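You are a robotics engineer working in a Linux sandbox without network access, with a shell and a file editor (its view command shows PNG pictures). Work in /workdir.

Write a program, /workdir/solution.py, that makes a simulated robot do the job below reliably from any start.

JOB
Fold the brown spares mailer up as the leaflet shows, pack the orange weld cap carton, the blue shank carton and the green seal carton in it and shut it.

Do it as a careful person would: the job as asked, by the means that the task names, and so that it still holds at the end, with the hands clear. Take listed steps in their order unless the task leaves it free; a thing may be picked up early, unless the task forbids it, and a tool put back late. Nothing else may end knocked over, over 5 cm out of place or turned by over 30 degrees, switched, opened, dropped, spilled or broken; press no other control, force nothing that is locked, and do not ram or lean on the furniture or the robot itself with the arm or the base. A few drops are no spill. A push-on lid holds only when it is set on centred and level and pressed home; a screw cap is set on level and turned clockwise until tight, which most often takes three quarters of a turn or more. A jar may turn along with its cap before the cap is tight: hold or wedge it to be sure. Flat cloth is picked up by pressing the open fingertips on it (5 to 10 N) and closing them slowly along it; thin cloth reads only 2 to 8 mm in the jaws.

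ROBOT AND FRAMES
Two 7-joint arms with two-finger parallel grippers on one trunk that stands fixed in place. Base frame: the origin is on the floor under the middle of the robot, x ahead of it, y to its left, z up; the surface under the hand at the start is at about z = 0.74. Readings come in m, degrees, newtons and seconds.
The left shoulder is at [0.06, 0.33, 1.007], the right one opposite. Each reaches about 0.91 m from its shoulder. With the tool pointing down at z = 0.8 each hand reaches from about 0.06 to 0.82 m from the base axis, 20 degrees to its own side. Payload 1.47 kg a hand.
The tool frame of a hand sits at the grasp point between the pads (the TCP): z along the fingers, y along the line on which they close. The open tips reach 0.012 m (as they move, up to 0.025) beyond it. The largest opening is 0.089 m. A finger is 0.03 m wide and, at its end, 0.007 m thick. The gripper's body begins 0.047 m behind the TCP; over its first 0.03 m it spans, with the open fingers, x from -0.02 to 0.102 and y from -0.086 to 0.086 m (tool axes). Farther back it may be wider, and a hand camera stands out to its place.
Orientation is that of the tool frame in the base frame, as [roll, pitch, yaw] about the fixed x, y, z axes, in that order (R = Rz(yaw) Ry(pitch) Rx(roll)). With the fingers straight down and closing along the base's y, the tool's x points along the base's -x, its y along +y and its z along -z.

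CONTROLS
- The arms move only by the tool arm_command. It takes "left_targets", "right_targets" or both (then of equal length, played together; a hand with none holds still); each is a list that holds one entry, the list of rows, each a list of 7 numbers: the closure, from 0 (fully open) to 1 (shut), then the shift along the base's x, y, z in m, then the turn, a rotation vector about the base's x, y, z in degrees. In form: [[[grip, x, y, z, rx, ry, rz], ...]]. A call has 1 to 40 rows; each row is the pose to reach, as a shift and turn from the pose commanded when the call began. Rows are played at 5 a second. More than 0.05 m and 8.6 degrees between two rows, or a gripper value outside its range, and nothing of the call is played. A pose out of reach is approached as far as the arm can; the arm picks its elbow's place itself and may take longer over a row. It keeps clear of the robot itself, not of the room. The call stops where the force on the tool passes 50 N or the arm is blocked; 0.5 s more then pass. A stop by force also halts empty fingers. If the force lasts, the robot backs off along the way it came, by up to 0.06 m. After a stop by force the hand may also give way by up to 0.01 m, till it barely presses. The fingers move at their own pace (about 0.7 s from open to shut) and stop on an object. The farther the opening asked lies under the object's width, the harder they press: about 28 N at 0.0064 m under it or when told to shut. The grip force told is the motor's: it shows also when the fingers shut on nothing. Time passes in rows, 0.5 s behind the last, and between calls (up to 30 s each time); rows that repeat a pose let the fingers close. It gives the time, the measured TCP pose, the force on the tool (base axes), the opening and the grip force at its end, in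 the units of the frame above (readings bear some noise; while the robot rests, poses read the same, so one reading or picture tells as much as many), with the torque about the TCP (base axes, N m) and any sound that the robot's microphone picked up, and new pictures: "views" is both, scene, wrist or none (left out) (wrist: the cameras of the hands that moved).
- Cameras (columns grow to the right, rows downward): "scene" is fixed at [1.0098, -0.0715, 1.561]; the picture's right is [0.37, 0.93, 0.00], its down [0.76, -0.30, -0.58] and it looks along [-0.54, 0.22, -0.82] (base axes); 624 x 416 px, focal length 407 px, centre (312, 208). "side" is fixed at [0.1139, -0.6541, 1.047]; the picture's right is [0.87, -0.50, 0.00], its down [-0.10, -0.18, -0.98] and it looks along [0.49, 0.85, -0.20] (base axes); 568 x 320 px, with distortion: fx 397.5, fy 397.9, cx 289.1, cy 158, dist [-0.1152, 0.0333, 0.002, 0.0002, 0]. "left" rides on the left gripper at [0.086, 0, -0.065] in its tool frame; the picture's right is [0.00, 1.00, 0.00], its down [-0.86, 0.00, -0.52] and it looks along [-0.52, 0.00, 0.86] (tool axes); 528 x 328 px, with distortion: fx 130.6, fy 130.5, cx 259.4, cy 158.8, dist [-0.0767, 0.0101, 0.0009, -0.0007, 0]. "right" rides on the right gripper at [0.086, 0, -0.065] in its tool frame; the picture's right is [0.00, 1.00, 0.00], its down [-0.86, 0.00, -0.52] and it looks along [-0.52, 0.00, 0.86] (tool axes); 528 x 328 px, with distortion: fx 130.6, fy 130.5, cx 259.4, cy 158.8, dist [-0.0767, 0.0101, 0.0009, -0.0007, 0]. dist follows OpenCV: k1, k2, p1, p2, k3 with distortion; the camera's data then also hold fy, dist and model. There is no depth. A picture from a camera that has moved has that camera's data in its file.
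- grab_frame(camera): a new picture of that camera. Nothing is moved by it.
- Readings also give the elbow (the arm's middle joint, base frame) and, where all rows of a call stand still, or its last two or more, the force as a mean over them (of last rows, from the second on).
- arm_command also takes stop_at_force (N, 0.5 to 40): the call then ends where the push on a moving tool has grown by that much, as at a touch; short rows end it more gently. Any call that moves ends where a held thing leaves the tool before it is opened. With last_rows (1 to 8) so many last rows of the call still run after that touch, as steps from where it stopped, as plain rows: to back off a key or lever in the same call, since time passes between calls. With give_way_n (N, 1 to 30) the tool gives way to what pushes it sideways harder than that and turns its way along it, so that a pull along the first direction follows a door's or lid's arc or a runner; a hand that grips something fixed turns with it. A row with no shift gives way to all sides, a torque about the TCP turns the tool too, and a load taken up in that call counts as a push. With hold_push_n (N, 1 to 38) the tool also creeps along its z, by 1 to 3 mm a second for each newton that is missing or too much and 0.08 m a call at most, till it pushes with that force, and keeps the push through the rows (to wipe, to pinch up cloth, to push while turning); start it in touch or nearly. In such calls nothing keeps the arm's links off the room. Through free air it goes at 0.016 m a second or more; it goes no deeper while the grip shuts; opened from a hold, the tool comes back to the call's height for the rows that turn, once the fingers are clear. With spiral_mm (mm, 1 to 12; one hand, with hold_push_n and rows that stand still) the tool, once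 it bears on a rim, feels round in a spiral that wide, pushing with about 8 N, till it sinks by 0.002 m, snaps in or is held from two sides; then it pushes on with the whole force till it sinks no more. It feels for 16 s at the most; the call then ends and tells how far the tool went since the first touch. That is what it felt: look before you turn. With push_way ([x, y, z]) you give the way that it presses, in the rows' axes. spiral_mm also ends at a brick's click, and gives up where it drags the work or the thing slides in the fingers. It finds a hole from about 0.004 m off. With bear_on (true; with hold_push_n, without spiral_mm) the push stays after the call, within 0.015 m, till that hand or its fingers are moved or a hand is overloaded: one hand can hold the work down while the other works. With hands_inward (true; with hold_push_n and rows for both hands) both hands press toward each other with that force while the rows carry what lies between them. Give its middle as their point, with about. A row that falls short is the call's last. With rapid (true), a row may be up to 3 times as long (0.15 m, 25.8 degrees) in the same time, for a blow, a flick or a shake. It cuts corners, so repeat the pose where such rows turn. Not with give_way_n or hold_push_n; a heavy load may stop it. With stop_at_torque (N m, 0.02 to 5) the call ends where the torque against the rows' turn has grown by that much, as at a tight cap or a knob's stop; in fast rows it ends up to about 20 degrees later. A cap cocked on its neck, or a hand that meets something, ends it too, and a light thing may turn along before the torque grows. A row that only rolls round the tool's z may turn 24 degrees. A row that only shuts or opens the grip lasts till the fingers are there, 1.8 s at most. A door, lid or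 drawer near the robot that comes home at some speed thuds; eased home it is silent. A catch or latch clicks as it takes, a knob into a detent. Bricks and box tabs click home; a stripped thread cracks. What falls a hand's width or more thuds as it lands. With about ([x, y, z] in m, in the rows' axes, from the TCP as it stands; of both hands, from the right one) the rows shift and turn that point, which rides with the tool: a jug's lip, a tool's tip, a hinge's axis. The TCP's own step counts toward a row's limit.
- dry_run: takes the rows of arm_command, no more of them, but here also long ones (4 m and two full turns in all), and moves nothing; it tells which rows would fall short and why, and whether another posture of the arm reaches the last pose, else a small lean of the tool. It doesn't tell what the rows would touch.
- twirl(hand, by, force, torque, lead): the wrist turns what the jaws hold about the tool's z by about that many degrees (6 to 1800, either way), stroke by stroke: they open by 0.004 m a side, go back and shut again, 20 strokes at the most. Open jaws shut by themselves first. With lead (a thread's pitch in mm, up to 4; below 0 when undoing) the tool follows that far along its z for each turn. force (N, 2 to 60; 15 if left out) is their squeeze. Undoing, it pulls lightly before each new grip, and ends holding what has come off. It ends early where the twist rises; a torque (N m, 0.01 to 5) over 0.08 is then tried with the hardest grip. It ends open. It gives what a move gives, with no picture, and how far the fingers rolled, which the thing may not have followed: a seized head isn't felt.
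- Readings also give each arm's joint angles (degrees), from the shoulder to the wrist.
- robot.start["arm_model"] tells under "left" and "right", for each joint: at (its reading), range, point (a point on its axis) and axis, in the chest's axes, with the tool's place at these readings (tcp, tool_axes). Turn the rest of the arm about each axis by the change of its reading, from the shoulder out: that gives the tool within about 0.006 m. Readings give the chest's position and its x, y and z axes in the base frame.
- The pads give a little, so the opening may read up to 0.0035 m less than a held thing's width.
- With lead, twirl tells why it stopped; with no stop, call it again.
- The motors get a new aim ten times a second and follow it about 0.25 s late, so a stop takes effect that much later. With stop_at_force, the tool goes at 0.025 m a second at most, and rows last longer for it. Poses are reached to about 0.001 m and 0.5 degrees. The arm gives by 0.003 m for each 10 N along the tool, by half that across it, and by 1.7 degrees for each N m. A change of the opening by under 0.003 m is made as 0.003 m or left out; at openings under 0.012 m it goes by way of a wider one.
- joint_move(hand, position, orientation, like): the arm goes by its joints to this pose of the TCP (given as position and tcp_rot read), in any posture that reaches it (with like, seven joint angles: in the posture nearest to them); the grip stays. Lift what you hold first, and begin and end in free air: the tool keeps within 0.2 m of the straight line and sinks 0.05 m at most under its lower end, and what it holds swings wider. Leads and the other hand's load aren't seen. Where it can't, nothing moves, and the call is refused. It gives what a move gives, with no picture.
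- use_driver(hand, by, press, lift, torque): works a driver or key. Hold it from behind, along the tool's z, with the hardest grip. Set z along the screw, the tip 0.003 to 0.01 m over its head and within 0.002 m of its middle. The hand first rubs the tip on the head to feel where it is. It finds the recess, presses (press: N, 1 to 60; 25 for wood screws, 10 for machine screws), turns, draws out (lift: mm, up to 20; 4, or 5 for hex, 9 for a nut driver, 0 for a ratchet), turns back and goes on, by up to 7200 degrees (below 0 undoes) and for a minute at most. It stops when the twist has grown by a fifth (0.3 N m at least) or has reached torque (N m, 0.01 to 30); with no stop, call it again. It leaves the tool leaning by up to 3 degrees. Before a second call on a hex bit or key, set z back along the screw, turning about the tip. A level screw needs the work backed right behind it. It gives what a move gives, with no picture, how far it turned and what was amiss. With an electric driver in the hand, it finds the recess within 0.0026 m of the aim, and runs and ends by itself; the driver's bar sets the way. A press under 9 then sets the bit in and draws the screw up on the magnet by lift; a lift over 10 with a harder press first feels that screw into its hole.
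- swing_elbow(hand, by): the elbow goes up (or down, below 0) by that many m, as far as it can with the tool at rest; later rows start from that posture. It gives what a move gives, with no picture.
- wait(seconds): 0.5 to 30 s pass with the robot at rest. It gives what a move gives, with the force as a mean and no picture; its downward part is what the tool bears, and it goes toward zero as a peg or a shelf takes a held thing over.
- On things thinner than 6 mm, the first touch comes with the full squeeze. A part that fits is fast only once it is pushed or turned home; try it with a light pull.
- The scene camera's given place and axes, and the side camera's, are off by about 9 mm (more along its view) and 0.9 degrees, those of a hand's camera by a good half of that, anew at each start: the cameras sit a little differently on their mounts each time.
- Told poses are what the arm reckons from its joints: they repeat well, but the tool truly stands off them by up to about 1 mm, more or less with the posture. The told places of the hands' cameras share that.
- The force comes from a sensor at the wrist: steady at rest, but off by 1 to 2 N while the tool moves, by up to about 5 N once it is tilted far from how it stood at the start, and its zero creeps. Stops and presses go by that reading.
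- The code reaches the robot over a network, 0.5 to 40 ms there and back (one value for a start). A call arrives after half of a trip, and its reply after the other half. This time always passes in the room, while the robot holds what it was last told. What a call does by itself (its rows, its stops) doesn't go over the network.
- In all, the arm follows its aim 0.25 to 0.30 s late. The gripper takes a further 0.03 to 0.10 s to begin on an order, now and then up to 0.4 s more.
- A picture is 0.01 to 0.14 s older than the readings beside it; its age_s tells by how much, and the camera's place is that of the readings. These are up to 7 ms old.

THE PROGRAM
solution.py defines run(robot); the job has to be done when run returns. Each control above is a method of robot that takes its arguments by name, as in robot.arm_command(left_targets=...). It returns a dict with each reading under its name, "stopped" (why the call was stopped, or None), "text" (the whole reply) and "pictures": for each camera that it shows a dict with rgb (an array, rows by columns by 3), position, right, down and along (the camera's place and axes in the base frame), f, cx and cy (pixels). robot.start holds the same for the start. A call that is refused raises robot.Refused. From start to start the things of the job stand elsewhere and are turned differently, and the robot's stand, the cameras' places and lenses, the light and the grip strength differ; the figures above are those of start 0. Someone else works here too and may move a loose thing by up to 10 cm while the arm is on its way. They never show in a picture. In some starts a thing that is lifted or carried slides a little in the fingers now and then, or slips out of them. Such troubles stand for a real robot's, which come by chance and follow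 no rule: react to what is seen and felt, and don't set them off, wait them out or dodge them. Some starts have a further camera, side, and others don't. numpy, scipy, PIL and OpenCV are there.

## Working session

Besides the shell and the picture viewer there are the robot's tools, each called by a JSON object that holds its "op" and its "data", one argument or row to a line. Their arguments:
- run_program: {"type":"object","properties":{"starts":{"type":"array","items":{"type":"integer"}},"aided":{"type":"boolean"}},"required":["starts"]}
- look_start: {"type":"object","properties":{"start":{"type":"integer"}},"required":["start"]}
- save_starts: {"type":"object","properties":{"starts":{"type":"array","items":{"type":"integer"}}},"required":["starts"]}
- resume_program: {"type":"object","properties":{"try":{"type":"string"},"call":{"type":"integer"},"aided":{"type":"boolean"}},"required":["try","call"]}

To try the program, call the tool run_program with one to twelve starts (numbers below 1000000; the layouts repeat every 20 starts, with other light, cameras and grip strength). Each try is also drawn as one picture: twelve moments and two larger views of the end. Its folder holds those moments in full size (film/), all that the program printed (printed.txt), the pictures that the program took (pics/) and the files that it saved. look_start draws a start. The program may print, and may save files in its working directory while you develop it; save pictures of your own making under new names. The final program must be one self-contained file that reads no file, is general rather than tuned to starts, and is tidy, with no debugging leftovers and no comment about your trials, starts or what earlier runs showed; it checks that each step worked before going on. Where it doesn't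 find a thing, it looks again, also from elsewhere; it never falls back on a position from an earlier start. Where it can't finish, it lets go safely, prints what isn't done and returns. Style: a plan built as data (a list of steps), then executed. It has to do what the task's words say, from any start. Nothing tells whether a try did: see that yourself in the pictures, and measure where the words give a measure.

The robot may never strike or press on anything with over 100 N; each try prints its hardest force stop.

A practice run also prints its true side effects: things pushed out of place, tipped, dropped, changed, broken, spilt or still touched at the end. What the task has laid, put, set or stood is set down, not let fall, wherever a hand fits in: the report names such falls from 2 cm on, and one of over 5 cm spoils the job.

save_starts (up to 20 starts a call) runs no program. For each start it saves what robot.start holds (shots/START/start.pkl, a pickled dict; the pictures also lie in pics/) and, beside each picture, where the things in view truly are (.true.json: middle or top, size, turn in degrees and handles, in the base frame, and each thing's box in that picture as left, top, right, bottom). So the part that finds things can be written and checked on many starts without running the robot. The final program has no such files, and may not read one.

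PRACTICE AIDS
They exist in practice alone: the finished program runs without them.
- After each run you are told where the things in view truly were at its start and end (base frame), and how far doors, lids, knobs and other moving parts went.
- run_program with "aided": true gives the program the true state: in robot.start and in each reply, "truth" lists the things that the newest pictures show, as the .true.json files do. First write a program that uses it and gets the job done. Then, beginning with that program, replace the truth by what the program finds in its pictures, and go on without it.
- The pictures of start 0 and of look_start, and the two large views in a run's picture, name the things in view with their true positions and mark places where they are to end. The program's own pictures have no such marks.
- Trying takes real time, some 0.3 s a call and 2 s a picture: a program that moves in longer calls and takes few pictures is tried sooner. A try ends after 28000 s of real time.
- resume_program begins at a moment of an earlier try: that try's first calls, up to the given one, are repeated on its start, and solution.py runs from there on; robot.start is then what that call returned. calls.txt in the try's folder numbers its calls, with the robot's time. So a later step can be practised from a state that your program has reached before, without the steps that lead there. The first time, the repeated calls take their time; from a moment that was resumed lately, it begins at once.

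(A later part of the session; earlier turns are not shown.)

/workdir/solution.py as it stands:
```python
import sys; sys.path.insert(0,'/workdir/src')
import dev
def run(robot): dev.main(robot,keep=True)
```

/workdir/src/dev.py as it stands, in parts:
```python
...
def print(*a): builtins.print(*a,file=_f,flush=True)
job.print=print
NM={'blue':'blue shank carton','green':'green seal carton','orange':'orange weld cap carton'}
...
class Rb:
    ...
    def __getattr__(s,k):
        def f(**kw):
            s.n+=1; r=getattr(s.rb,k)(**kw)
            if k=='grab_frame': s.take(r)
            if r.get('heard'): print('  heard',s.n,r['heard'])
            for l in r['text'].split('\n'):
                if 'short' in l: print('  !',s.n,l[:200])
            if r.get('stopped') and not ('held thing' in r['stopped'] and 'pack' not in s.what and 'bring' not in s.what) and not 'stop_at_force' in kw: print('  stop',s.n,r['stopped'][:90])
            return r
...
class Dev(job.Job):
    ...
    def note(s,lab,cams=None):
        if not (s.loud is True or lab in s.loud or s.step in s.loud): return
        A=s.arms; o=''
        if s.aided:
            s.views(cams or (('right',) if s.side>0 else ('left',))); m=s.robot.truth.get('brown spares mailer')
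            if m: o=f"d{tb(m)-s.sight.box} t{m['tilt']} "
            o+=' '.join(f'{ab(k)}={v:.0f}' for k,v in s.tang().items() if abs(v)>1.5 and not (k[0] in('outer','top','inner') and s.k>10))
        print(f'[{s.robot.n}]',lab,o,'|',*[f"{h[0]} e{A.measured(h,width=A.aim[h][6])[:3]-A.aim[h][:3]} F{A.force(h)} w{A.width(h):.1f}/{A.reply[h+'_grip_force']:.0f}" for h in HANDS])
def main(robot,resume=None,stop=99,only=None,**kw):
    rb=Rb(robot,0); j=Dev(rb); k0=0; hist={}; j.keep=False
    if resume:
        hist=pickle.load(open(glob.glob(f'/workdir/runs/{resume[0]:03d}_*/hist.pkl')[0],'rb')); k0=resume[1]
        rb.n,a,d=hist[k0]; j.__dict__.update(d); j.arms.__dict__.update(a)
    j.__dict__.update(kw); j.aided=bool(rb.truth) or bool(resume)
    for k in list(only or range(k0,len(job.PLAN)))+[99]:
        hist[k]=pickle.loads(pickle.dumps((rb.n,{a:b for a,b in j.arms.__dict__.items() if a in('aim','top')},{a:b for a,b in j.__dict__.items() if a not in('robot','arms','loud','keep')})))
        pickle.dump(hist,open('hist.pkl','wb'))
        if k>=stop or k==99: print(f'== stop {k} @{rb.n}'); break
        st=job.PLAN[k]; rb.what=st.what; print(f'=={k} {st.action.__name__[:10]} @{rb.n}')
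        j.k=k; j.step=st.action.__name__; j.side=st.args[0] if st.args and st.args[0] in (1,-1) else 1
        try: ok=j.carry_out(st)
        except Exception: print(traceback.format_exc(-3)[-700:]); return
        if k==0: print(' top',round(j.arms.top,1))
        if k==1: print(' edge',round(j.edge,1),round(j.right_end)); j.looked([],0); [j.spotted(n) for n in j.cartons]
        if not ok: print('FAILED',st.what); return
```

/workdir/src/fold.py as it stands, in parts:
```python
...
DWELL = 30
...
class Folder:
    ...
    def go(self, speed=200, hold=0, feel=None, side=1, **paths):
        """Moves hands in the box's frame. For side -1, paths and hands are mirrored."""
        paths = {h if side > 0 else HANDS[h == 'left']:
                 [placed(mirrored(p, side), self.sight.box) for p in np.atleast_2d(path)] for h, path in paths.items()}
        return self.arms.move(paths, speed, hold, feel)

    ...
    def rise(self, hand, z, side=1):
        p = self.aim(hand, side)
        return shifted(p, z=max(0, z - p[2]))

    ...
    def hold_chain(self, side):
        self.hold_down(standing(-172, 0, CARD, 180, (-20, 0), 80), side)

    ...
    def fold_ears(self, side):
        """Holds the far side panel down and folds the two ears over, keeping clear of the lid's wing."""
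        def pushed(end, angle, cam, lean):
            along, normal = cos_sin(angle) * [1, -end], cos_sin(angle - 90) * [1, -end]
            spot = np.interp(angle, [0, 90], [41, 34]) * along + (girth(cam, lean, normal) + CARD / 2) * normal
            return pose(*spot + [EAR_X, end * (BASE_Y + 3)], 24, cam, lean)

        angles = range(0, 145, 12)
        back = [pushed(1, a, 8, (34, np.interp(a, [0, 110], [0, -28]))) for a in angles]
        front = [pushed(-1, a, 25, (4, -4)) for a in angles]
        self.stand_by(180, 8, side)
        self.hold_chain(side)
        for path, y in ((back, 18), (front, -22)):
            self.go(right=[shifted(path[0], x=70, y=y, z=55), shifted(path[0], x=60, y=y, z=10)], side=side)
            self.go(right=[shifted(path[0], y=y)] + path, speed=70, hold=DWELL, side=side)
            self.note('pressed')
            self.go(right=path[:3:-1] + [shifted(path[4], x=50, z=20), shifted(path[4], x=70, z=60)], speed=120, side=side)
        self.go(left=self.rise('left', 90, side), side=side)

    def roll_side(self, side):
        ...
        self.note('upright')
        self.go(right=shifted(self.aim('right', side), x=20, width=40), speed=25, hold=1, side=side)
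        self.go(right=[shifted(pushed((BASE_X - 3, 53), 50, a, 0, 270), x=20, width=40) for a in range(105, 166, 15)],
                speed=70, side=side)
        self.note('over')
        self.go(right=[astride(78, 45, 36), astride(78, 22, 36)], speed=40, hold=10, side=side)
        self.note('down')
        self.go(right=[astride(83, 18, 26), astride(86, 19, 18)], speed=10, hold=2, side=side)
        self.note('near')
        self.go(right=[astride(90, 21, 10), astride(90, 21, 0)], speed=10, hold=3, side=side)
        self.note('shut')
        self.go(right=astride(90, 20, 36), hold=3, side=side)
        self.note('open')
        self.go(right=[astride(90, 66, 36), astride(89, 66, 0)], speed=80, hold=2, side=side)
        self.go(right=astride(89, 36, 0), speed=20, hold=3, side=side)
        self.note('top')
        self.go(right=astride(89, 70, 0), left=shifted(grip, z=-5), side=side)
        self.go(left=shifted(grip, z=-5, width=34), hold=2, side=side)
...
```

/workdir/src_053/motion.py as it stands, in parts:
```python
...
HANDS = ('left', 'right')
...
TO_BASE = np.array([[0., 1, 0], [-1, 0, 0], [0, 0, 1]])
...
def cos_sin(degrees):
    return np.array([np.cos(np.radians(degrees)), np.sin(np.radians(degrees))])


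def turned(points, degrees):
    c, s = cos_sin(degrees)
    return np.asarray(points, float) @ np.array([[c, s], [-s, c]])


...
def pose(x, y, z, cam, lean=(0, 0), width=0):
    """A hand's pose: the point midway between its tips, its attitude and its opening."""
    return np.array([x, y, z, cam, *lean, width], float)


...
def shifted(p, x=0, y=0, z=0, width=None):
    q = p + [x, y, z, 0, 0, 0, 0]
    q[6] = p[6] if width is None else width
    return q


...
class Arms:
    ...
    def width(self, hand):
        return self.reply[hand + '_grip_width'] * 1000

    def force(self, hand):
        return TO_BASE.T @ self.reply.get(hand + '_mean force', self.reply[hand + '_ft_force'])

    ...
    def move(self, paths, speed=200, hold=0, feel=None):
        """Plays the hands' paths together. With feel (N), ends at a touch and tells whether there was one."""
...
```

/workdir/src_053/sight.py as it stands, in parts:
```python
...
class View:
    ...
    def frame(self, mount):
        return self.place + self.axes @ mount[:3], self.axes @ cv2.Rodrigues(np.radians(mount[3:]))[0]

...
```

```bash
cd /workdir; ./L 6
```

```text
#### 054_start0

==0 survey @0  top 740.4
==1 calibrate @11  edge 336.1 378 [23] q=0.00 [-141 462 25] [23] blue [202 589 60] [23] green [-367 472 56] [23] orange [-367 617 154]
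==2 place_blan @23 [26] q=0.96 [-140 462 25]
bring the blank to the table's edge: there is no room for the orange carton [61] q=0.94 [-140 462 24]
bring the blank to the table's edge: there is no room for the orange carton [66] q=0.96 [-140 462 25]
bring the blank to the table's edge: there is no room for the orange carton FAILED bring the blank to the table's edge
#### 054_start1

==0 survey @0
 ! 9 right hand out of reach, approached as far as the arm can: row 11 (row 11: the arm is stretched; short by 0.013 m and 0.0 degrees)
find the blank and the table: a hand did not get where it was sent (None)
 ! 20 right hand out of reach, approached as far as the arm can: row 11 (row 11: the arm is stretched; short by 0.014 m and 0.0 degrees)
find the blank and the table: a hand did not get where it was sent (None)
 ! 31 right hand out of reach, approached as far as the arm can: row 11 (row 11: the arm is stretched; short by 0.014 m and 0.0 degrees)
find the blank and the table: a hand did not get where it was sent (None)  top 740.0 FAILED find the blank and the table
#### 054_start13

==0 survey @0  top 740.3
==1 calibrate @11  edge 286.6 379 [23] q=0.00 [-122 489 159] [23] blue [79 365 50] [23] green [-434 418 92] [23] orange [-365 361 73]
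==2 place_blan @23 [26] q=0.85 [-122 489 159]
bring the blank to the table's edge: the blue carton is not in the hand [40] q=0.85 [-122 488 159]
bring the blank to the table's edge: the blue carton is not in the hand [54] q=0.85 [-122 488 159]
bring the blank to the table's edge: the blue carton is not in the hand FAILED bring the blank to the table's edge
#### 054_start3

==0 survey @0  top 740.4
==1 calibrate @11  edge 236.4 479 [23] q=0.00 [154 472 176] [23] blue [324 345 39] [23] green [-97 349 0] [23] orange [-341 334 65] err[3.8 2.3 1.4]
==2 place_blan @23 [26] q=0.84 [154 472 176]
bring the blank to the table's edge: the blue carton is not in the hand [41] q=0.85 [154 472 176] [59] q=0.84 [154 472 176] [67] q=0.90 [26 403 111] [75] q=0.86 [23 383 83] [83] q=0.86 [9 354 45] [86] q=0.86 [9 354 45] [94] q=0.95 [-12 350 18] [102] q=0.85 [-19 323 0]
==3 crease_bac @102 [115] q=0.81 [-19 322 0] back=37
==4 stand_fron @115 [131] q=0.92 [-19 323 0] front=87
==5 stand_back @131 [143] q=0.87 [-19 321 0] back=85
==6 square_up @143 [151] q=0.92 [-19 399 0]
==7 fold_ears @151 [167] q=0.80 [-49 381 -3] rfe=-17 rbe=121/2 lw=-9/0 [171] q=0.92 [-49 381 -3] rfe=-18 rbe=1/2 [187] q=0.93 [-50 383 -2] rfe=99/87 rbe=85/83
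==8 fold_ears @187
[203] q=0.98 [-50 383 -3] front=82 back=82 rfe=99/87 lfe=89/85 lbe=84/82
==9 roll_side @203 [227] q=0.74 [-50 384 -3] lw=9/0 lo=38/41 li=87/48 [252] q=0.78 [-50 385 -3] lw=10/0 lo=38/38 li=87/45
[277] q=0.86 [-48 385 -3] err[1.8 0.7 -0.3] rw=11/0 lw=9/0 lo=34/37 li=87/46 FAILED roll the left side wall over its ears
#### 054_start4

==0 survey @0  top 740.5
==1 calibrate @11  edge 285.8 429 [23] q=0.00 [-75 455 -134] [23] blue [250 384 183] [23] green [-364 381 120] [23] orange [-426 542 59] err[2. -1.9 -3.]
==2 place_blan @23 [26] q=0.92 [-75 455 -134] [44] q=0.92 [-75 456 -134] [52] q=0.94 [-63 442 -98] [60] q=0.93 [-48 399 -40] [63] q=0.94 [-48 398 -40] [71] q=0.94 [-20 372 -2] [79] q=0.94 [-22 371 0]
==3 crease_bac @79 [94] q=0.86 [-23 370 0] back=35
==4 stand_fron @94 [110] q=0.88 [-23 369 0] front=89
==5 stand_back @110 [122] q=0.90 [-23 368 0] back=85
==6 square_up @122 [130] q=0.96 [-24 399 0]
==7 fold_ears @130 [146] q=0.81 [-76 415 1] rfe=89/3 rbe=130 lw=-17/0 rq3=70 [152] q=0.97 [-76 415 1] rfe=4/3 rbe=96/86 lw=-9/0 [168] q=0.95 [-78 418 2] rfe=96/88 rbe=85/86 lw=-8/0 rq3=50
==8 fold_ears @168
[184] q=0.79 [-67 454 -8] front=90 back=80 rfe=95/88 rbe=103/86 lfe=85/-22 lbe=13 lw=-8/0 rq3=57
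[187] q=0.90 [-67 454 -8] front=89 back=81 rbe=94/86 lfe=-22/-22 lbe=34/82 lw=-8/0 rq3=55
[203] q=0.94 [-67 455 -8] front=83 back=78 rfe=106/88 lfe=96/86 lbe=85 lw=-7/0 rq3=65
==9 roll_side @203  heard 223 click, click [230] q=0.94 [-66 456 -9] lw=15/0 lo=94/89 li=87/91 lq3=-74
==10 roll_side @230  heard 250 click, click [259] q=0.89 [-67 455 -9] front=89 back=88 ro=94/90 ri=87/86 lq3=-110
==11 pack @259 [279] q=0.88 [-67 453 -10]
==12 pack @279 pack the green carton: the green carton is not in the hand [301] green [-27 481 167] err[1.8 12.2 -3.3] [306] q=0.90 [-67 453 -10] lq3=-115
==13 pack @306 [322] orange [-99 490 9] err[-2.8 7.2 18.6] [327] q=0.91 [-67 453 -10] lw=-10/0 lq3=-110
==14 fold_tuck @327 [342] q=0.87 [-68 451 -10] tuck=75/78
==15 fold_wing @342 [355] q=0.90 [-70 452 -9] rw=90/88
==16 fold_wing @355 [368] q=0.83 [-68 450 -11] err[-0.3 -2.6 0.] lw=90/86
==17 shut @368 [384] q=0.96 [-68 452 -11] lid=97
== stop 99 @384
#### 054_start7

==0 survey @0  top 740.5
==1 calibrate @11  edge 237.4 430 [23] q=0.00 [90 421 74] [23] blue [371 303 -40] [23] green [-343 299 101] [23] orange [-252 444 -47]
==2 place_blan @23 [26] q=0.91 [90 421 74] [46] q=0.90 [89 421 74]
 stop 50 stopped in row 22 (left hand): the force on the tool passed its limit at 50 N (the reading
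bring the blank to the table's edge: a hand did not get where it was sent (stopped in row 22 (left hand): the force on the tool passed its limit at 50 N (the readings are from after the stop); the commanded pose is now the measured one)
 stop 51 stopped in row 1 (right hand): the force on the tool passed its limit at 50 N (the reading handling of the above exception, another exception occurred:  Traceback (most recent call last):  File "/workdir/src/job.py", line 316, in carry_out  self.let_go()  ~~~~~~~~~~~^^  File "/workdir/src/job.py", line 300, in let_go  self.arms.move({h: [p] for h, p in loose.items()}, hold=2)  ~~~~~~~~~~~~~~^^^^^^^^^^^^^^^^^^^^^^^^^^^^^^^^^^^^^^^^^^^^  File "/workdir/src/motion.py", line 153, in move  raise Trouble(f'a hand did not get where it was sent ({stopped})')
motion.Trouble: a hand did not get where it was sent (stopped in row 1 (right hand): the force on the tool passed its limit at 50 N (the readings are from after the stop); the commanded pose is now the measured one) 
```

```bash
cd /workdir
cat runs/054_start7/printed.txt | tail -5; sed -n 44,52p runs/054_start7/calls.txt | cut -c1-260; ls runs/054_start7/film runs/054_start7/pics | head -60 | tr '\n' ' '
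```

```text
44 76.2 s arm_command
45 76.2 s grab_frame
46 76.3 s grab_frame
47 78.6 s arm_command
48 80.4 s arm_command
49 81.7 s arm_command
50 86.7 s arm_command
51 87.5 s arm_command
runs/054_start7/film: 00_0s.png 01_5s.png 02_18s.png 03_25s.png 04_33s.png 05_41s.png 06_56s.png 07_62s.png 08_67s.png 09_76s.png 10_88s.png 11_88s.png  runs/054_start7/pics: 000_left.json 000_left.png 000_right.json 000_right.png 000_scene.json 000_scene.png 000_side.json 000_side.png 006_left.json 006_left.png 007_right.json 007_right.png 010_left.json 010_left.png 011_right.json 011_right.png 014_right.json 014_right.png 018_left.json 018_left.png 019_right.json 019_right.png 021_left.json 021_left.png 022_right.json 022_right.png 025_left.json 025_left.png 026_right.json 026_right.png 028_left.json 028_left.png 029_right.json 029_right.png 032_left.json 032_left.png 033_right.json 033_right.png 035_left.json 035_left.png 036_right.json 036_right.png 039_left.json 039_left.png 041_left.json 
```

View /workdir/runs/054_start7/film.png

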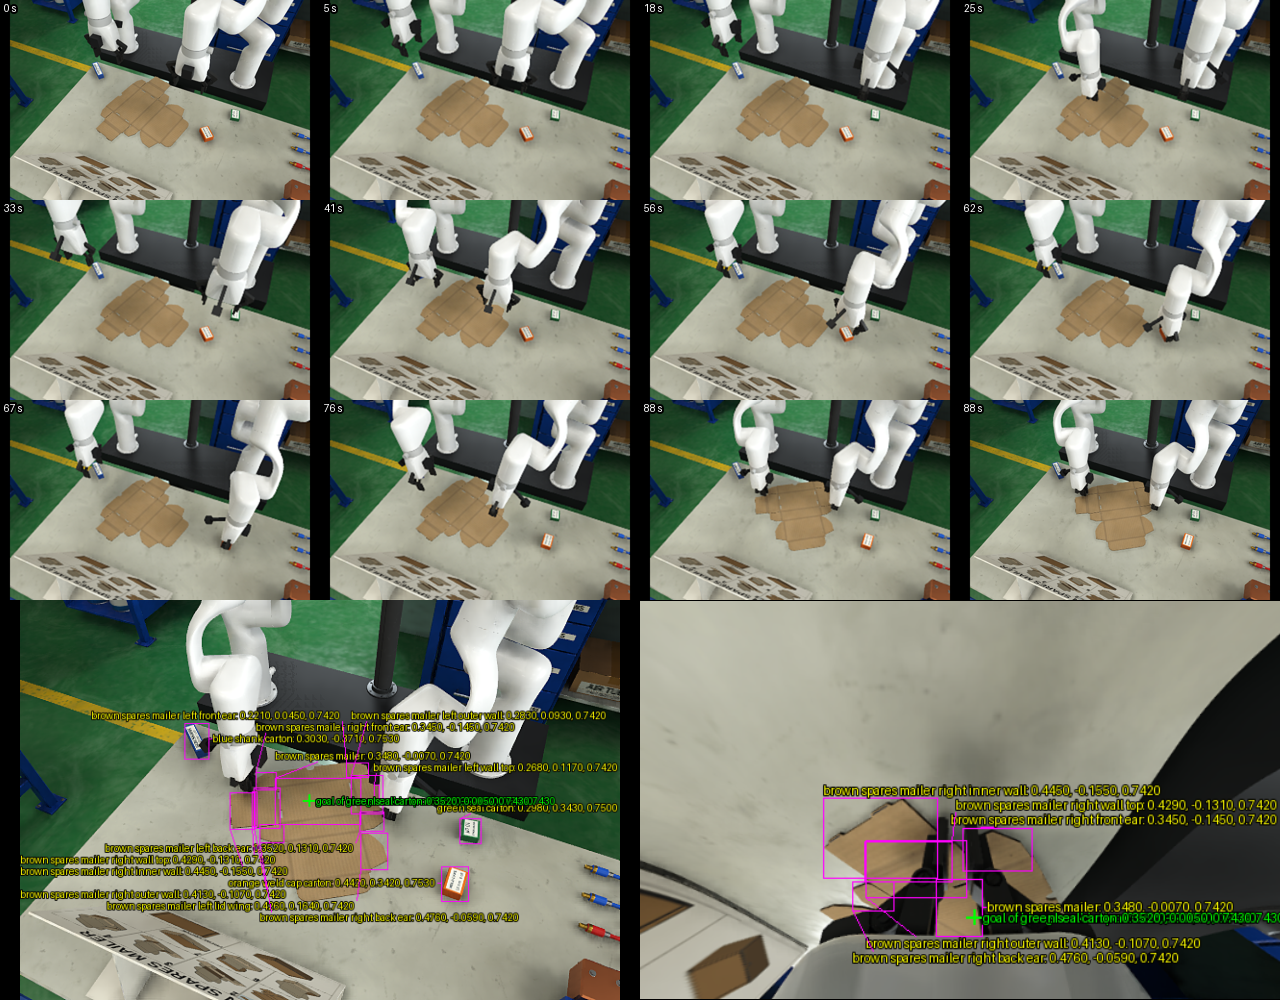

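```bash
cd /workdir/src; python3 - <<'E'
s=open('dev.py').read()
s=s.replace("""glob.glob(f'/workdir/runs/{resume[0]:03d}_*/hist.pkl')[0]""","""glob.glob(f'/workdir/runs/{resume[0]:03d}_*/hist.pkl' if isinstance(resume[0],int) else f'/workdir/runs/{resume[0]}/hist.pkl')[0]""")
s=s.replace("""print('  stop',s.n,r['stopped'][:90])""","""print('  stop',s.n,r['stopped'][:60],*[TO_BASE.T@r[h+'_ft_force'] for h in HANDS])""")
s=s.replace("""def main(robot,resume=None,stop=99,only=None,**kw):
    rb=Rb(robot,0); j=Dev(rb);""","""def main(robot,resume=None,stop=99,only=None,cls=None,**kw):
    rb=Rb(robot,0); j=(cls or Dev)(rb);""")
s=s.replace("job.print=print","job.print=lambda t: print('  T:',t.split(': ',1)[-1][:70])")
open('dev.py','w').write(s)
E
cat > ex.py <<'E'
from dev import *
class X(Dev):
    PLAY=.7; Z=-.6; V=80
    def slide(self, corner, frames):
        def fingers(frame, play, z):
            c, s = np.abs(cos_sin(frame[2]))
            spot = turned(corner * np.array([140.5 + play + 15 * c + 7 * s, 52 + play + 15 * s + 7 * c]), frame[2])
            return pose(*(frame[:2] - spot), z, 180), pose(*(frame[:2] + spot), z, 0)
        def play(stations, speed, feel=None):
            return self.arms.move(dict(zip(HANDS, map(list, zip(*stations)))), speed, feel=feel)
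        print('corner',corner,frames[0],frames[-1])
        play([fingers(frames[0], 12, 100), fingers(frames[0], 12, 32)], 200)
        play([fingers(frames[0], 12, 5)], 25, feel=5)
        play([fingers(frames[0], 12, .3), fingers(frames[0], self.PLAY, self.Z)], 40)
        self.loud=True; self.note('caged',HANDS)
        for i in range(0,len(frames),3):
            play([fingers(f, self.PLAY, self.Z) for f in frames[i:i+3]], self.V)
            self.sight.box=frames[i:i+3][-1]; self.note(f'{self.sight.box[2]:.0f}',HANDS)
        play([fingers(frames[-1], 6, .3), fingers(frames[-1], 8, 70)], 150)
        raise SystemError
E
cat > ../X <<'E'
#!/bin/bash
printf "import sys; sys.path.insert(0,'/workdir/src')\nimport dev,ex\ndef run(robot): dev.main(robot,cls=ex.X,$1)\n" > /workdir/solution.py
E
chmod +x ../X; ../X "resume=('054_start7',2)"
```

```text
(no output)
```

{"op": "resume_program", "data": {
  "try": "054_start7",
  "call": 23,
  "aided": true
}}

```text
start 7: the program ran to its end; ended at 101 s after 58 calls; force stops 1, the hardest at 50 N; side effects: none; picture: runs/055_start7/film.png
truly, at the start (base frame, m): brown spares mailer middle [0.42, -0.09, 0.741], turned -15.0 degrees; orange weld cap carton middle [0.441, 0.254, 0.753], turned -138.0 degrees; brown spares mailer inside top [0.421, -0.086, 0.743], turned -15.0 degrees; blue shank carton middle [0.303, -0.371, 0.753], turned -129.0 degrees; green seal carton middle [0.298, 0.343, 0.75], turned 10.0 degrees; brown spares mailer tuck flap middle [0.482, 0.134, 0.741], turned to -0.0 degrees (shut 90.0, open 0.0); brown spares mailer front wall middle [0.399, -0.166, 0.741], turned to 0.0 degrees (shut 90.0, open 0.0); brown spares mailer lid middle [0.462, 0.062, 0.741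], turned to -0.0 degrees (shut 90.0, open 0.0); brown spares mailer left lid wing middle [0.365, 0.09, 0.741], turned to 0.0 degrees (shut 90.0, open 0.0); brown spares mailer right front ear middle [0.508, -0.195, 0.741], turned to -0.0 degrees (shut 90.0, open 0.0); brown spares mailer right outer wall middle [0.534, -0.121, 0.741], turned to -0.0 degrees (shut 90.0, open 0.0); brown spares mailer right wall top middle [0.562, -0.129, 0.741], turned to 0.0 degrees (shut 90.0, open 0.0); brown spares mailer left front ear middle [0.29, -0.135, 0.741], turned to -0.0 degrees (shut 90.0, open 0.0); brown spares mailer back wall middle [0.441, -0.013, 0.741], turned to -0.0 degrees (shut 90.0, open 0.0); brown spares mailer right lid wing middle [0.559, 0.037, 0.741], turned to 0.0 degrees (shut 90.0, open 0.0); brown spares mailer left back ear middle [0.331, 0.016, 0.741], turned to 0.0 degrees (shut 90.0, open 0.0)
truly, at the end (base frame, m): brown spares mailer middle [0.323, 0.02, 0.742], turned -88.0 degrees; orange weld cap carton middle [0.442, 0.342, 0.753], turned -180.0 degrees; brown spares mailer inside top [0.327, 0.02, 0.743], turned -88.0 degrees; blue shank carton middle [0.303, -0.371, 0.753], turned -129.0 degrees; green seal carton middle [0.298, 0.343, 0.75], turned 10.0 degrees; brown spares mailer left back ear middle [0.398, 0.135, 0.742], turned to 0.1 degrees (shut 90.0, open 0.0); brown spares mailer right front ear middle [0.248, -0.096, 0.742], turned to 0.3 degrees (shut 90.0, open 0.0); brown spares mailer left inner wall middle [0.318, 0.196, 0.742], turned to 0.6 degrees (shut 90.0, open 0.0); brown spares mailer left wall top middle [0.319, 0.168, 0.742], turned to 0.6 degrees (shut 90.0, open 0.0); brown spares mailer right wall top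 middle [0.327, -0.128, 0.742], turned to 0.0 degrees (shut 90.0, open 0.0); brown spares mailer right inner wall middle [0.328, -0.156, 0.742], turned to -0.0 degrees (shut 90.0, open 0.0); brown spares mailer left outer wall middle [0.32, 0.139, 0.742], turned to 0.0 degrees (shut 90.0, open 0.0); brown spares mailer right outer wall middle [0.326, -0.099, 0.742], turned to 0.0 degrees (shut 90.0, open 0.0); brown spares mailer left lid wing middle [0.479, 0.124, 0.742], turned to 0.3 degrees (shut 90.0, open 0.0); brown spares mailer left front ear middle [0.242, 0.131, 0.742], turned to 1.1 degrees (shut 90.0, open 0.0); brown spares mailer right back ear middle [0.404, -0.091, 0.742], turned to 0.0 degrees (shut 90.0, open 0.0)
truly, parts that move: brown spares mailer tuck flap turns from 90 (shut) to 0 (open) degrees: -0 at the start, -0 to -0 on the way, 0 at the end; brown spares mailer front wall turns from 90 (shut) to 0 (open) degrees: 0 at the start, 0 to 0 on the way, 0 at the end; brown spares mailer lid turns from 90 (shut) to 0 (open) degrees: -0 at the start, -0 to 0.1 on the way, 0.1 at the end; brown spares mailer left lid wing turns from 90 (shut) to 0 (open) degrees: 0 at the start, 0 to 0.3 on the way, 0.3 at the end; brown spares mailer right front ear turns from 90 (shut) to 0 (open) degrees: -0 at the start, -0 to 0.8 on the way, 0.3 at the end; brown spares mailer right outer wall turns from 90 (shut) to 0 (open) degrees: -0 at the start, -0 to 0.3 on the way, 0 at the end; brown spares mailer right wall top turns from 90 (shut) to 0 (open) degrees: 0 at the start, -0.3 to 0.1 on the way, 0 at the end; brown spares mailer left front ear turns from 90 (shut) to 0 (open) degrees: -0 at the start, -0 to 1.2 on the way, 1.1 at the end
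```

```bash
cd /workdir; ./L 1 | cut -c1-260
```

```text
#### 055_start7

==2 place_blan @23 [26] q=0.90 [90 421 74] [46] q=0.90 [90 421 74] corner [1. -1.] [89.7 420.5 74.4] [-20. 322. 0.]
[51] caged d[-0.7 -0.5 0.6] t0 | l e[0.2 0.3 0.4] F[-1. -0.3 3.] w0.0/21 r e[-0.5 0.1 0.2] F[0.3 0.1 0.1] w0.0/22
[54] 69 d[6.8 -1.9 2.6] t0 | l e[0.8 -0.2 0.4] F[1.2 -0.9 2.9] w0.0/20 r e[-0.6 -0.1 -0.] F[-0.5 0.3 1.] w0.0/22
[57] 55 d[7.2 -3.9 2.5] t0 | l e[0. -0.1 0.3] F[0. 0.2 0.] w0.0/21 r e[0.4 -0.3 0.3] F[-0.1 0.2 0.1] w0.0/22
[60] 40 d[4.9 -5.5 2.3] t0 | l e[-0.2 -0. 0.1] F[-0.8 0.1 0.1] w0.0/20 r e[-0.1 -0.2 0.1] F[0.7 0.4 0.1] w0.0/22
 stop 61 stopped in row 3 (left hand): the force on the tool passed i [-1.1 0. 0.] [1.2 -0.3 -0.1]
 T: a hand did not get where it was sent (stopped in row 3 (left hand): th [66] q=0.87 [-2 342 26] corner [1. -1.] [-1.7 342.2 26.3] [-20. 322. 0.]
[71] caged d[-0.3 -0.2 0.7] t0 | l e[0.2 -0.5 0.1] F[-1.5 0.5 1.8] w0.0/20 r e[-0.5 1.3 0.4] F[0.2 0. 0.1] w0.0/23
[74] 22 d[1.6 -2.6 2.1] t0 | l e[0.2 -0.7 0.4] F[-0.2 -1.6 4.2] w0.0/20 r e[0.2 1.2 0.3] F[0.4 0.2 0.2] w0.0/23
[77] 9 d[-0.7 -1.9 1.2] t0 | l e[-0.9 -0.1 0.5] F[-1.7 -0.4 2.1] w0.0/20 r e[0.9 0.8 0.2] F[1.9 0.1 0.4] w0.0/23
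[80] 0 d[0. 1. 2.] t0 | l e[0. 0.4 0.3] F[-1.9 2.1 2.1] w0.0/20 r e[0.3 0.7 0.2] F[1.3 -0.6 0.] w0.0/22 Traceback (most recent call last):  File "/workdir/src/job.py", line 307, in carry_out  worked = step.action(self, *step.args) is not False  ~~~~~~~~~~~^^^^
 self.slide(corner, [self.sight.box] + turning + [goal] * int(end == 0))
 ~~~~~~~~~~^^^^^^^^^^^^^^^^^^^^^^^^^^^^^^^^^^^^^^^^^^^^^^^^^^^^^^^^^^^^^  File "/workdir/src/ex.py", line 20, in slide  raise SystemError SystemError 
```

```bash
cd /workdir/src; python3 - <<'E'
s=open('ex.py').read()
s=s.replace("PLAY=.7; Z=-.6; V=80","PLAY=1.5; Z=.4; V=40")
s=s.replace("""self.note(f'{self.sight.box[2]:.0f}',HANDS)""","""self.note(f'{self.sight.box[2]:.0f}',HANDS); print('    ',*[np.int32(self.arms.reply[h+'_joint angles']) for h in HANDS])""").replace("range(0,len(frames),3)","range(0,len(frames),2)").replace("i+3","i+2").replace("raise SystemError","self.sight.box=frames[-1]")
open('ex.py','w').write(s)
E
../X "resume=('054_start7',2),stop=3"
```

```text
(no output)
```

{"op": "resume_program", "data": {
  "try": "054_start7",
  "call": 23,
  "aided": true
}}

```text
start 7: the program ran to its end; ended at 143 s after 122 calls; force stops 0; side effects: none; picture: runs/056_start7/film.png
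truly, at the start (base frame, m): brown spares mailer middle [0.42, -0.09, 0.741], turned -15.0 degrees; orange weld cap carton middle [0.441, 0.254, 0.753], turned -138.0 degrees; brown spares mailer inside top [0.421, -0.086, 0.743], turned -15.0 degrees; blue shank carton middle [0.303, -0.371, 0.753], turned -129.0 degrees; green seal carton middle [0.298, 0.343, 0.75], turned 10.0 degrees; brown spares mailer tuck flap middle [0.482, 0.134, 0.741], turned to -0.0 degrees (shut 90.0, open 0.0); brown spares mailer front wall middle [0.399, -0.166, 0.741], turned to 0.0 degrees (shut 90.0, open 0.0); brown spares mailer lid middle [0.462, 0.062, 0.741], turned to -0.0 degrees (shut 90.0, open 0.0); brown spares mailer left lid wing middle [0.365, 0.09, 0.741], turned to 0.0 degrees (shut 90.0, open 0.0); brown spares mailer right front ear middle [0.508, -0.195, 0.741], turned to -0.0 degrees (shut 90.0, open 0.0); brown spares mailer right outer wall middle [0.534, -0.121, 0.741], turned to -0.0 degrees (shut 90.0, open 0.0); brown spares mailer right wall top middle [0.562, -0.129, 0.741], turned to 0.0 degrees (shut 90.0, open 0.0); brown spares mailer left front ear middle [0.29, -0.135, 0.741], turned to -0.0 degrees (shut 90.0, open 0.0); brown spares mailer back wall middle [0.441, -0.013, 0.741], turned to -0.0 degrees (shut 90.0, open 0.0); brown spares mailer right lid wing middle [0.559, 0.037, 0.741], turned to 0.0 degrees (shut 90.0, open 0.0); brown spares mailer left back ear middle [0.331, 0.016, 0.741], turned to 0.0 degrees (shut 90.0, open 0.0)
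truly, at the end (base frame, m): brown spares mailer middle [0.323, 0.02, 0.742], turned -88.0 degrees; orange weld cap carton middle [0.442, 0.341, 0.753], turned -180.0 degrees; brown spares mailer inside top [0.327, 0.02, 0.743], turned -88.0 degrees; blue shank carton middle [0.303, -0.371, 0.753], turned -129.0 degrees; green seal carton middle [0.298, 0.343, 0.75], turned 10.0 degrees; brown spares mailer right inner wall middle [0.328, -0.156, 0.742], turned to -0.0 degrees (shut 90.0, open 0.0); brown spares mailer right wall top middle [0.327, -0.128, 0.742], turned to 0.1 degrees (shut 90.0, open 0.0); brown spares mailer left wall top middle [0.318, 0.168, 0.742], turned to 0.0 degrees (shut 90.0, open 0.0); brown spares mailer left inner wall middle [0.317, 0.196, 0.742], turned to 0.0 degrees (shut 90.0, open 0.0); brown spares mailer left back ear middle [0.397, 0.135, 0.742], turned to 0.2 degrees (shut 90.0, open 0.0); brown spares mailer right outer wall middle [0.326, -0.099, 0.742], turned to -0.0 degrees (shut 90.0, open 0.0); brown spares mailer right back ear middle [0.404, -0.091, 0.742], turned to 0.0 degrees (shut 90.0, open 0.0); brown spares mailer left outer wall middle [0.319, 0.139, 0.742], turned to -0.0 degrees (shut 90.0, open 0.0); brown spares mailer left lid wing middle [0.478, 0.125, 0.742], turned to 0.0 degrees (shut 90.0, open 0.0); brown spares mailer right front ear middle [0.248, -0.096, 0.742], turned to 0.0 degrees (shut 90.0, open 0.0); brown spares mailer left front ear middle [0.241, 0.131, 0.742], turned to 0.3 degrees (shut 90.0, open 0.0)
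truly, parts that move: brown spares mailer tuck flap turns from 90 (shut) to 0 (open) degrees: -0 at the start, -0 to -0 on the way, 0 at the end; brown spares mailer front wall turns from 90 (shut) to 0 (open) degrees: 0 at the start, 0 to 0 on the way, -0 at the end; brown spares mailer lid turns from 90 (shut) to 0 (open) degrees: -0 at the start, -0 to -0 on the way, 0 at the end; brown spares mailer left lid wing turns from 90 (shut) to 0 (open) degrees: 0 at the start, 0 to 0 on the way, 0 at the end; brown spares mailer right front ear turns from 90 (shut) to 0 (open) degrees: -0 at the start, -0 to -0 on the way, 0 at the end; brown spares mailer right outer wall turns from 90 (shut) to 0 (open) degrees: -0 at the start, -0 to -0 on the way, -0 at the end; brown spares mailer right wall top turns from 90 (shut) to 0 (open) degrees: 0 at the start, 0 to 0.1 on the way, 0.1 at the end; brown spares mailer left front ear turns from 90 (shut) to 0 (open) degrees: -0 at the start, -0 to 0.3 on the way, 0.3 at the end
```

```bash
cd /workdir; ./L 1 | sed 's/w0.0\/2.//g' | cut -c1-260
```

```text
#### 056_start7

==2 place_blan @23 [26] q=0.91 [90 421 74] [46] q=0.90 [90 421 74] corner [1. -1.] [89.7 420.5 74.4] [-20. 322. 0.]
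[51] caged d[-0.7 -0.5 0.6] t0 | l e[0. 0. 0.2] F[0. 0. 0.]  r e[-0.4 0.3 0.2] F[0.2 -0.1 0.2] 
[54] 74 d[25.6 20.4 1.6] t0 | l e[0.4 0.8 -0.1] F[0. 0.3 -0.1]  r e[-0.3 0.2 2.] F[2.2 0.8 5.3]   [27 -3 26 162 5 21 138] [21 22 3 125 -2 32 116]
[57] 64 d[36.3 11.6 8.5] t0 | l e[0.4 0.2 -0.1] F[-0.1 0.2 0.2]  r e[-2.8 0.4 1.8] F[-1.2 1.5 4.2]   [25 -5 23 164 6 21 132] [20 17 3 132 -2 29 114]
[60] 55 d[47.1 0.1 14.4] t0 | l e[0.3 0.2 -0.4] F[0. 0.1 0.]  r e[-2.2 0.4 2.] F[-0.8 1.6 4.2]   [23 -6 20 164 6 21 127] [20 13 3 139 -1 27 114]
[63] 45 d[54.1 -12.1 20.3] t0 | l e[-0.1 -0.1 -0.2] F[0. 0.1 0.]  r e[-1.4 1.1 1.9] F[0.4 1.9 5.3]   [20 -5 17 164 5 21 123] [20 8 3 145 -1 25 115]
[66] 35 d[54.9 -16.2 22.3] t0 | l e[-0.5 0.2 0.3] F[-0.1 -0.1 0.1]  r e[-0.9 0.5 2.] F[1.4 2. 6.]   [18 -4 15 162 3 21 120] [21 4 3 151 -1 23 116]
[69] 25 d[55.5 -19.4 25.2] t0 | l e[-0.5 0. -0.1] F[0. 0.1 0.3]  r e[-0.5 0.8 2.] F[0.9 2.2 5.]   [15 -1 13 159 1 21 117] [23 0 5 157 0 22 119]
[72] 15 d[55.7 -22.8 28.1] t0 | l e[0.7 0. 2.1] F[0.3 -2. 4.9]  r e[-0.2 0.1 2.1] F[1.1 2.4 6.2]   [14 1 12 155 0 23 116] [25 -3 7 161 0 21 122]
[75] 5 d[53.2 -28.5 31.] t0 | l e[0.3 -0. 2.1] F[0.3 -2.4 5.7]  r e[-0.3 0. 2.] F[0.9 2.4 6.]   [13 5 10 150 -1 24 115] [27 -5 10 164 2 21 126]
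[78] 0 d[51. -24. 33.] t0 | l e[0.3 2. 2.4] F[-1.3 2.5 4.3]  r e[-0.3 0.4 2.] F[2.2 2.5 7.6]   [13 3 11 152 -1 23 116] [31 -9 14 167 5 21 130] [82] q=0.80 [31 298 32] [85] q=0.78 [31 298 32] corner [1. -1.] [30.6 298.2 32.4] [-20. 322. 0.]
[90] caged d[-0.6 -0.2 0.6] t0 | l e[0.1 0.1 -0.4] F[0.1 0.3 0.]  r e[-0.5 -0.1 -0.5] F[0.2 -0.1 0.] 
[93] 32 d[10.4 -18.2 1.6] t0 | l e[-0.4 0.1 -0.3] F[0.1 0.3 0.2]  r e[-0.8 -0.2 2.1] F[1.5 -2.2 6.5]   [10 -3 22 162 3 21 119] [22 3 3 153 0 23 116]
[96] 23 d[11.7 -23.9 7.9] t0 | l e[-0.1 0.6 -0.2] F[0.1 0.1 0.1]  r e[-0.7 1.5 2.1] F[1.7 1.7 5.9]   [8 0 20 158 0 21 118] [23 0 5 157 0 22 119]
[99] 14 d[10.5 -33.7 14.1] t0 | l e[-0.2 0.3 -0.4] F[-0.2 0. 0.1]  r e[-0.8 1.2 1.9] F[-0.5 2.2 4.8]   [6 2 18 155 -1 22 117] [25 -3 7 161 1 21 122]
[102] 5 d[8.5 -30.5 16.4] t0 | l e[0.2 0.3 1.6] F[-0.4 -1.6 5.]  r e[-0.3 0.7 1.8] F[2.6 1.9 6.2]   [6 5 17 150 -3 24 117] [28 -5 10 164 2 21 126]
[105] 0 d[7. -20. 17.] t0 | l e[-0.1 -0.1 -0.5] F[0. 0.1 0.3]  r e[-0.7 0.7 1.8] F[0.2 2.4 5.8]   [6 4 18 152 -3 23 117] [31 -9 13 167 5 21 129] [109] q=0.79 [-11 300 17] corner [1. -1.] [-10.9 299.9 16.9] [-20. 322. 0.]
[114] caged d[-0.1 -0.9 0.1] t0 | l e[0.2 0.4 0.1] F[-0.1 0.3 0.1]  r e[-0.5 0.1 -0.1] F[-0.2 0.1 0.1] 
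[117] 17 d[1.2 -7.3 1.1] t0 | l e[-0.1 -0.1 -0.1] F[-0.2 0.2 0.1]  r e[-0.3 0.8 1.6] F[-0.1 -1.6 4.7]   [3 1 23 156 -1 22 117] [26 -2 5 160 0 21 121]
[120] 8 d[0.5 -4.8 1.6] t0 | l e[0.5 0.6 -0.1] F[-0.4 0.3 0.2]  r e[-0.4 1.9 1.8] F[1.2 1.6 4.9]   [2 4 21 152 -4 23 118] [28 -4 8 163 1 21 125]
[123] 0 d[3. -3.4 4.] t0 | l e[0.1 0.2 -0.1] F[0. 0.3 0.2]  r e[-0.5 1.1 1.8] F[0.8 2.1 5.1]   [2 7 20 148 -6 24 118] [30 -6 11 164 2 21 129]
[126] 0 d[2. 5. 3.] t0 | l e[0.5 0.1 -0.1] F[0. 0.4 0.2]  r e[-1.4 1.2 1.9] F[0.4 2.2 5.5]   [3 4 21 152 -4 23 118] [32 -9 12 167 5 20 130] [130] q=0.91 [-16 326 3] corner [1. -1.] [-16.2 325.6 2.5] [-20. 322. 0.]
[135] caged d[0.2 -0.6 0.5] t0 | l e[0.3 0.4 -0.3] F[-0.1 0.2 0.2]  r e[-0. -0.7 -0.4] F[-0.1 -0.1 0.3] 
[138] 3 d[1.1 1. 1.5] t0 | l e[0.2 0.6 -0.2] F[-0.1 0.3 0.4]  r e[-0.3 -0.1 -0.5] F[0. 0.2 0.2]   [2 3 22 153 -3 22 118] [32 -8 11 167 3 20 129]
[141] 0 d[0. 1. 2.] t0 | l e[0.5 0.6 -0.3] F[0. 0.2 0.2]  r e[-0. -0.3 -0.2] F[0.1 0. 0.1]   [2 4 21 152 -4 23 118] [33 -8 12 167 4 20 131] [145] q=0.84 [-20 323 1]
== stop 3 @145
```

```bash
cd /workdir
cd src; python3 - <<'E'
s=open('fold.py').read()
s=s.replace("""        self.hold_chain(side)
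        for path, y in""","""        self.note('by', HANDS)
        self.hold_chain(side)
        self.note('held')
        for path, y in""")
s=s.replace("""            self.go(right=[shifted(path[0], y=y)] + path, speed=70, hold=DWELL, side=side)""","""            self.note('near')
            self.go(right=[shifted(path[0], y=y)] + path, speed=70, hold=DWELL, side=side)""")
s=s.replace("""speed=120, side=side)
        self.go(left=self.rise('left', 90, side), side=side)""","""speed=120, side=side)
            self.note('off')
        self.go(left=self.rise('left', 90, side), side=side)""")
open('fold.py','w').write(s)
s=open('dev.py').read()
s=s.replace("""and not (k[0] in('outer','top','inner') and s.k>10))
""","""and not (k[0] in('outer','top','inner') and s.k>10) and not (k[0].endswith('ear') and s.k>8 and abs(v-90)<2))
""")
s=s.replace("""F{A.force(h)} w{A.width(h):.1f}/{A.reply[h+'_grip_force']:.0f}" for h in HANDS])""","""F{A.force(h)}"+(f" w{A.width(h):.1f}/{A.reply[h+'_grip_force']:.0f}" if A.width(h)>.5 else '')+(f" q3={A.reply[h+'_joint angles'][2]:.0f}" if abs(A.reply[h+'_joint angles'][2])>45 else '') for h in HANDS])""")
open('dev.py','w').write(s)
E
cd ..; ./D "resume=('054_start4',7),stop=9,loud=True"
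```

```text
(no output)
```

{"op": "resume_program", "data": {
  "try": "054_start4",
  "call": 130,
  "aided": true
}}

```text
start 4: the program ran to its end; ended at 393 s after 80 calls; force stops 0; side effects: none; picture: runs/057_start4/film.png
truly, at the start (base frame, m): brown spares mailer middle [0.456, 0.075, 0.741], turned 136.0 degrees; orange weld cap carton middle [0.544, 0.428, 0.753], turned 152.0 degrees; brown spares mailer inside top [0.453, 0.072, 0.743], turned 136.0 degrees; blue shank carton middle [0.385, -0.25, 0.753], turned -87.0 degrees; green seal carton middle [0.381, 0.364, 0.75], turned 30.0 degrees; brown spares mailer left back ear middle [0.483, -0.06, 0.741], turned to 0.0 degrees (shut 90.0, open 0.0); brown spares mailer back wall middle [0.401, 0.018, 0.741], turned to -0.0 degrees (shut 90.0, open 0.0); brown spares mailer left outer wall middle [0.541, -0.008, 0.741], turned to -0.0 degrees (shut 90.0, open 0.0); brown spares mailer left wall top middle [0.562, -0.029, 0.741], turned to 0.0 degrees (shut 90.0, open 0.0); brown spares mailer left lid wing middle [0.417, -0.109, 0.741], turned to 0.0 degrees (shut 90.0, open 0.0); brown spares mailer lid middle [0.346, -0.038, 0.741], turned to -0.0 degrees (shut 90.0, open 0.0); blue hose coupler middle [0.41, 0.61, 0.748], turned 0.0 degrees; brown spares mailer left inner wall middle [0.582, -0.048, 0.741], turned to 0.0 degrees (shut 90.0, open 0.0); red hose coupler middle [0.48, 0.61, 0.748], turned 0.0 degrees; brown spares mailer left front ear middle [0.592, 0.051, 0.741], turned to -0.0 degrees (shut 90.0, open 0.0); brown spares mailer front wall middle [0.512, 0.132, 0.741], turned to 0.0 degrees (shut 90.0, open 0.0)
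truly, at the end (base frame, m): brown spares mailer middle [0.436, 0.012, 0.741], turned -100.0 degrees; orange weld cap carton middle [0.544, 0.428, 0.753], turned 152.0 degrees; brown spares mailer inside top [0.44, 0.012, 0.743], turned -100.0 degrees; blue shank carton middle [0.391, -0.28, 0.753], turned -180.0 degrees; green seal carton middle [0.381, 0.364, 0.75], turned 30.0 degrees; brown spares mailer right lid wing middle [0.491, -0.099, 0.844], turned to 0.0 degrees (shut 90.0, open 0.0); brown spares mailer right back ear middle [0.456, -0.085, 0.77], turned to 82.7 degrees (shut 90.0, open 0.0); brown spares mailer left front ear middle [0.419, 0.108, 0.768], turned to 85.7 degrees (shut 90.0, open 0.0); brown spares mailer right inner wall middle [0.406, -0.161, 0.742], turned to 0.1 degrees (shut 90.0, open 0.0); brown spares mailer left inner wall middle [0.467, 0.186, 0.742], turned to 0.1 degrees (shut 90.0, open 0.0); brown spares mailer right wall top middle [0.411, -0.133, 0.742], turned to -0.1 degrees (shut 90.0, open 0.0); brown spares mailer left lid wing middle [0.526, 0.099, 0.844], turned to 0.2 degrees (shut 90.0, open 0.0); brown spares mailer left wall top middle [0.462, 0.158, 0.742], turned to -0.1 degrees (shut 90.0, open 0.0); brown spares mailer right outer wall middle [0.416, -0.105, 0.742], turned to 0.0 degrees (shut 90.0, open 0.0); brown spares mailer left outer wall middle [0.457, 0.13, 0.742], turned to 0.1 degrees (shut 90.0, open 0.0); brown spares mailer right front ear middle [0.388, -0.072, 0.768], turned to 86.8 degrees (shut 90.0, open 0.0)
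truly, parts that move: brown spares mailer left back ear turns from 90 (shut) to 0 (open) degrees: 0 at the start, -27.8 to 141.2 on the way, 82.5 at the end; brown spares mailer back wall turns from 90 (shut) to 0 (open) degrees: -0 at the start, -0 to 148 on the way, 78.9 at the end; brown spares mailer left outer wall turns from 90 (shut) to 0 (open) degrees: -0 at the start, -0 to 0.8 on the way, 0.1 at the end; brown spares mailer left wall top turns from 90 (shut) to 0 (open) degrees: 0 at the start, -0.3 to 0 on the way, -0.1 at the end; brown spares mailer left lid wing turns from 90 (shut) to 0 (open) degrees: 0 at the start, 0 to 0.2 on the way, 0.2 at the end; brown spares mailer lid turns from 90 (shut) to 0 (open) degrees: -0 at the start, -0 to 1.5 on the way, 0.9 at the end; brown spares mailer left inner wall turns from 90 (shut) to 0 (open) degrees: 0 at the start, 0 to 0.3 on the way, 0.1 at the end; brown spares mailer left front ear turns from 90 (shut) to 0 (open) degrees: -0 at the start, -56 to 146.2 on the way, 85.7 at the end
```

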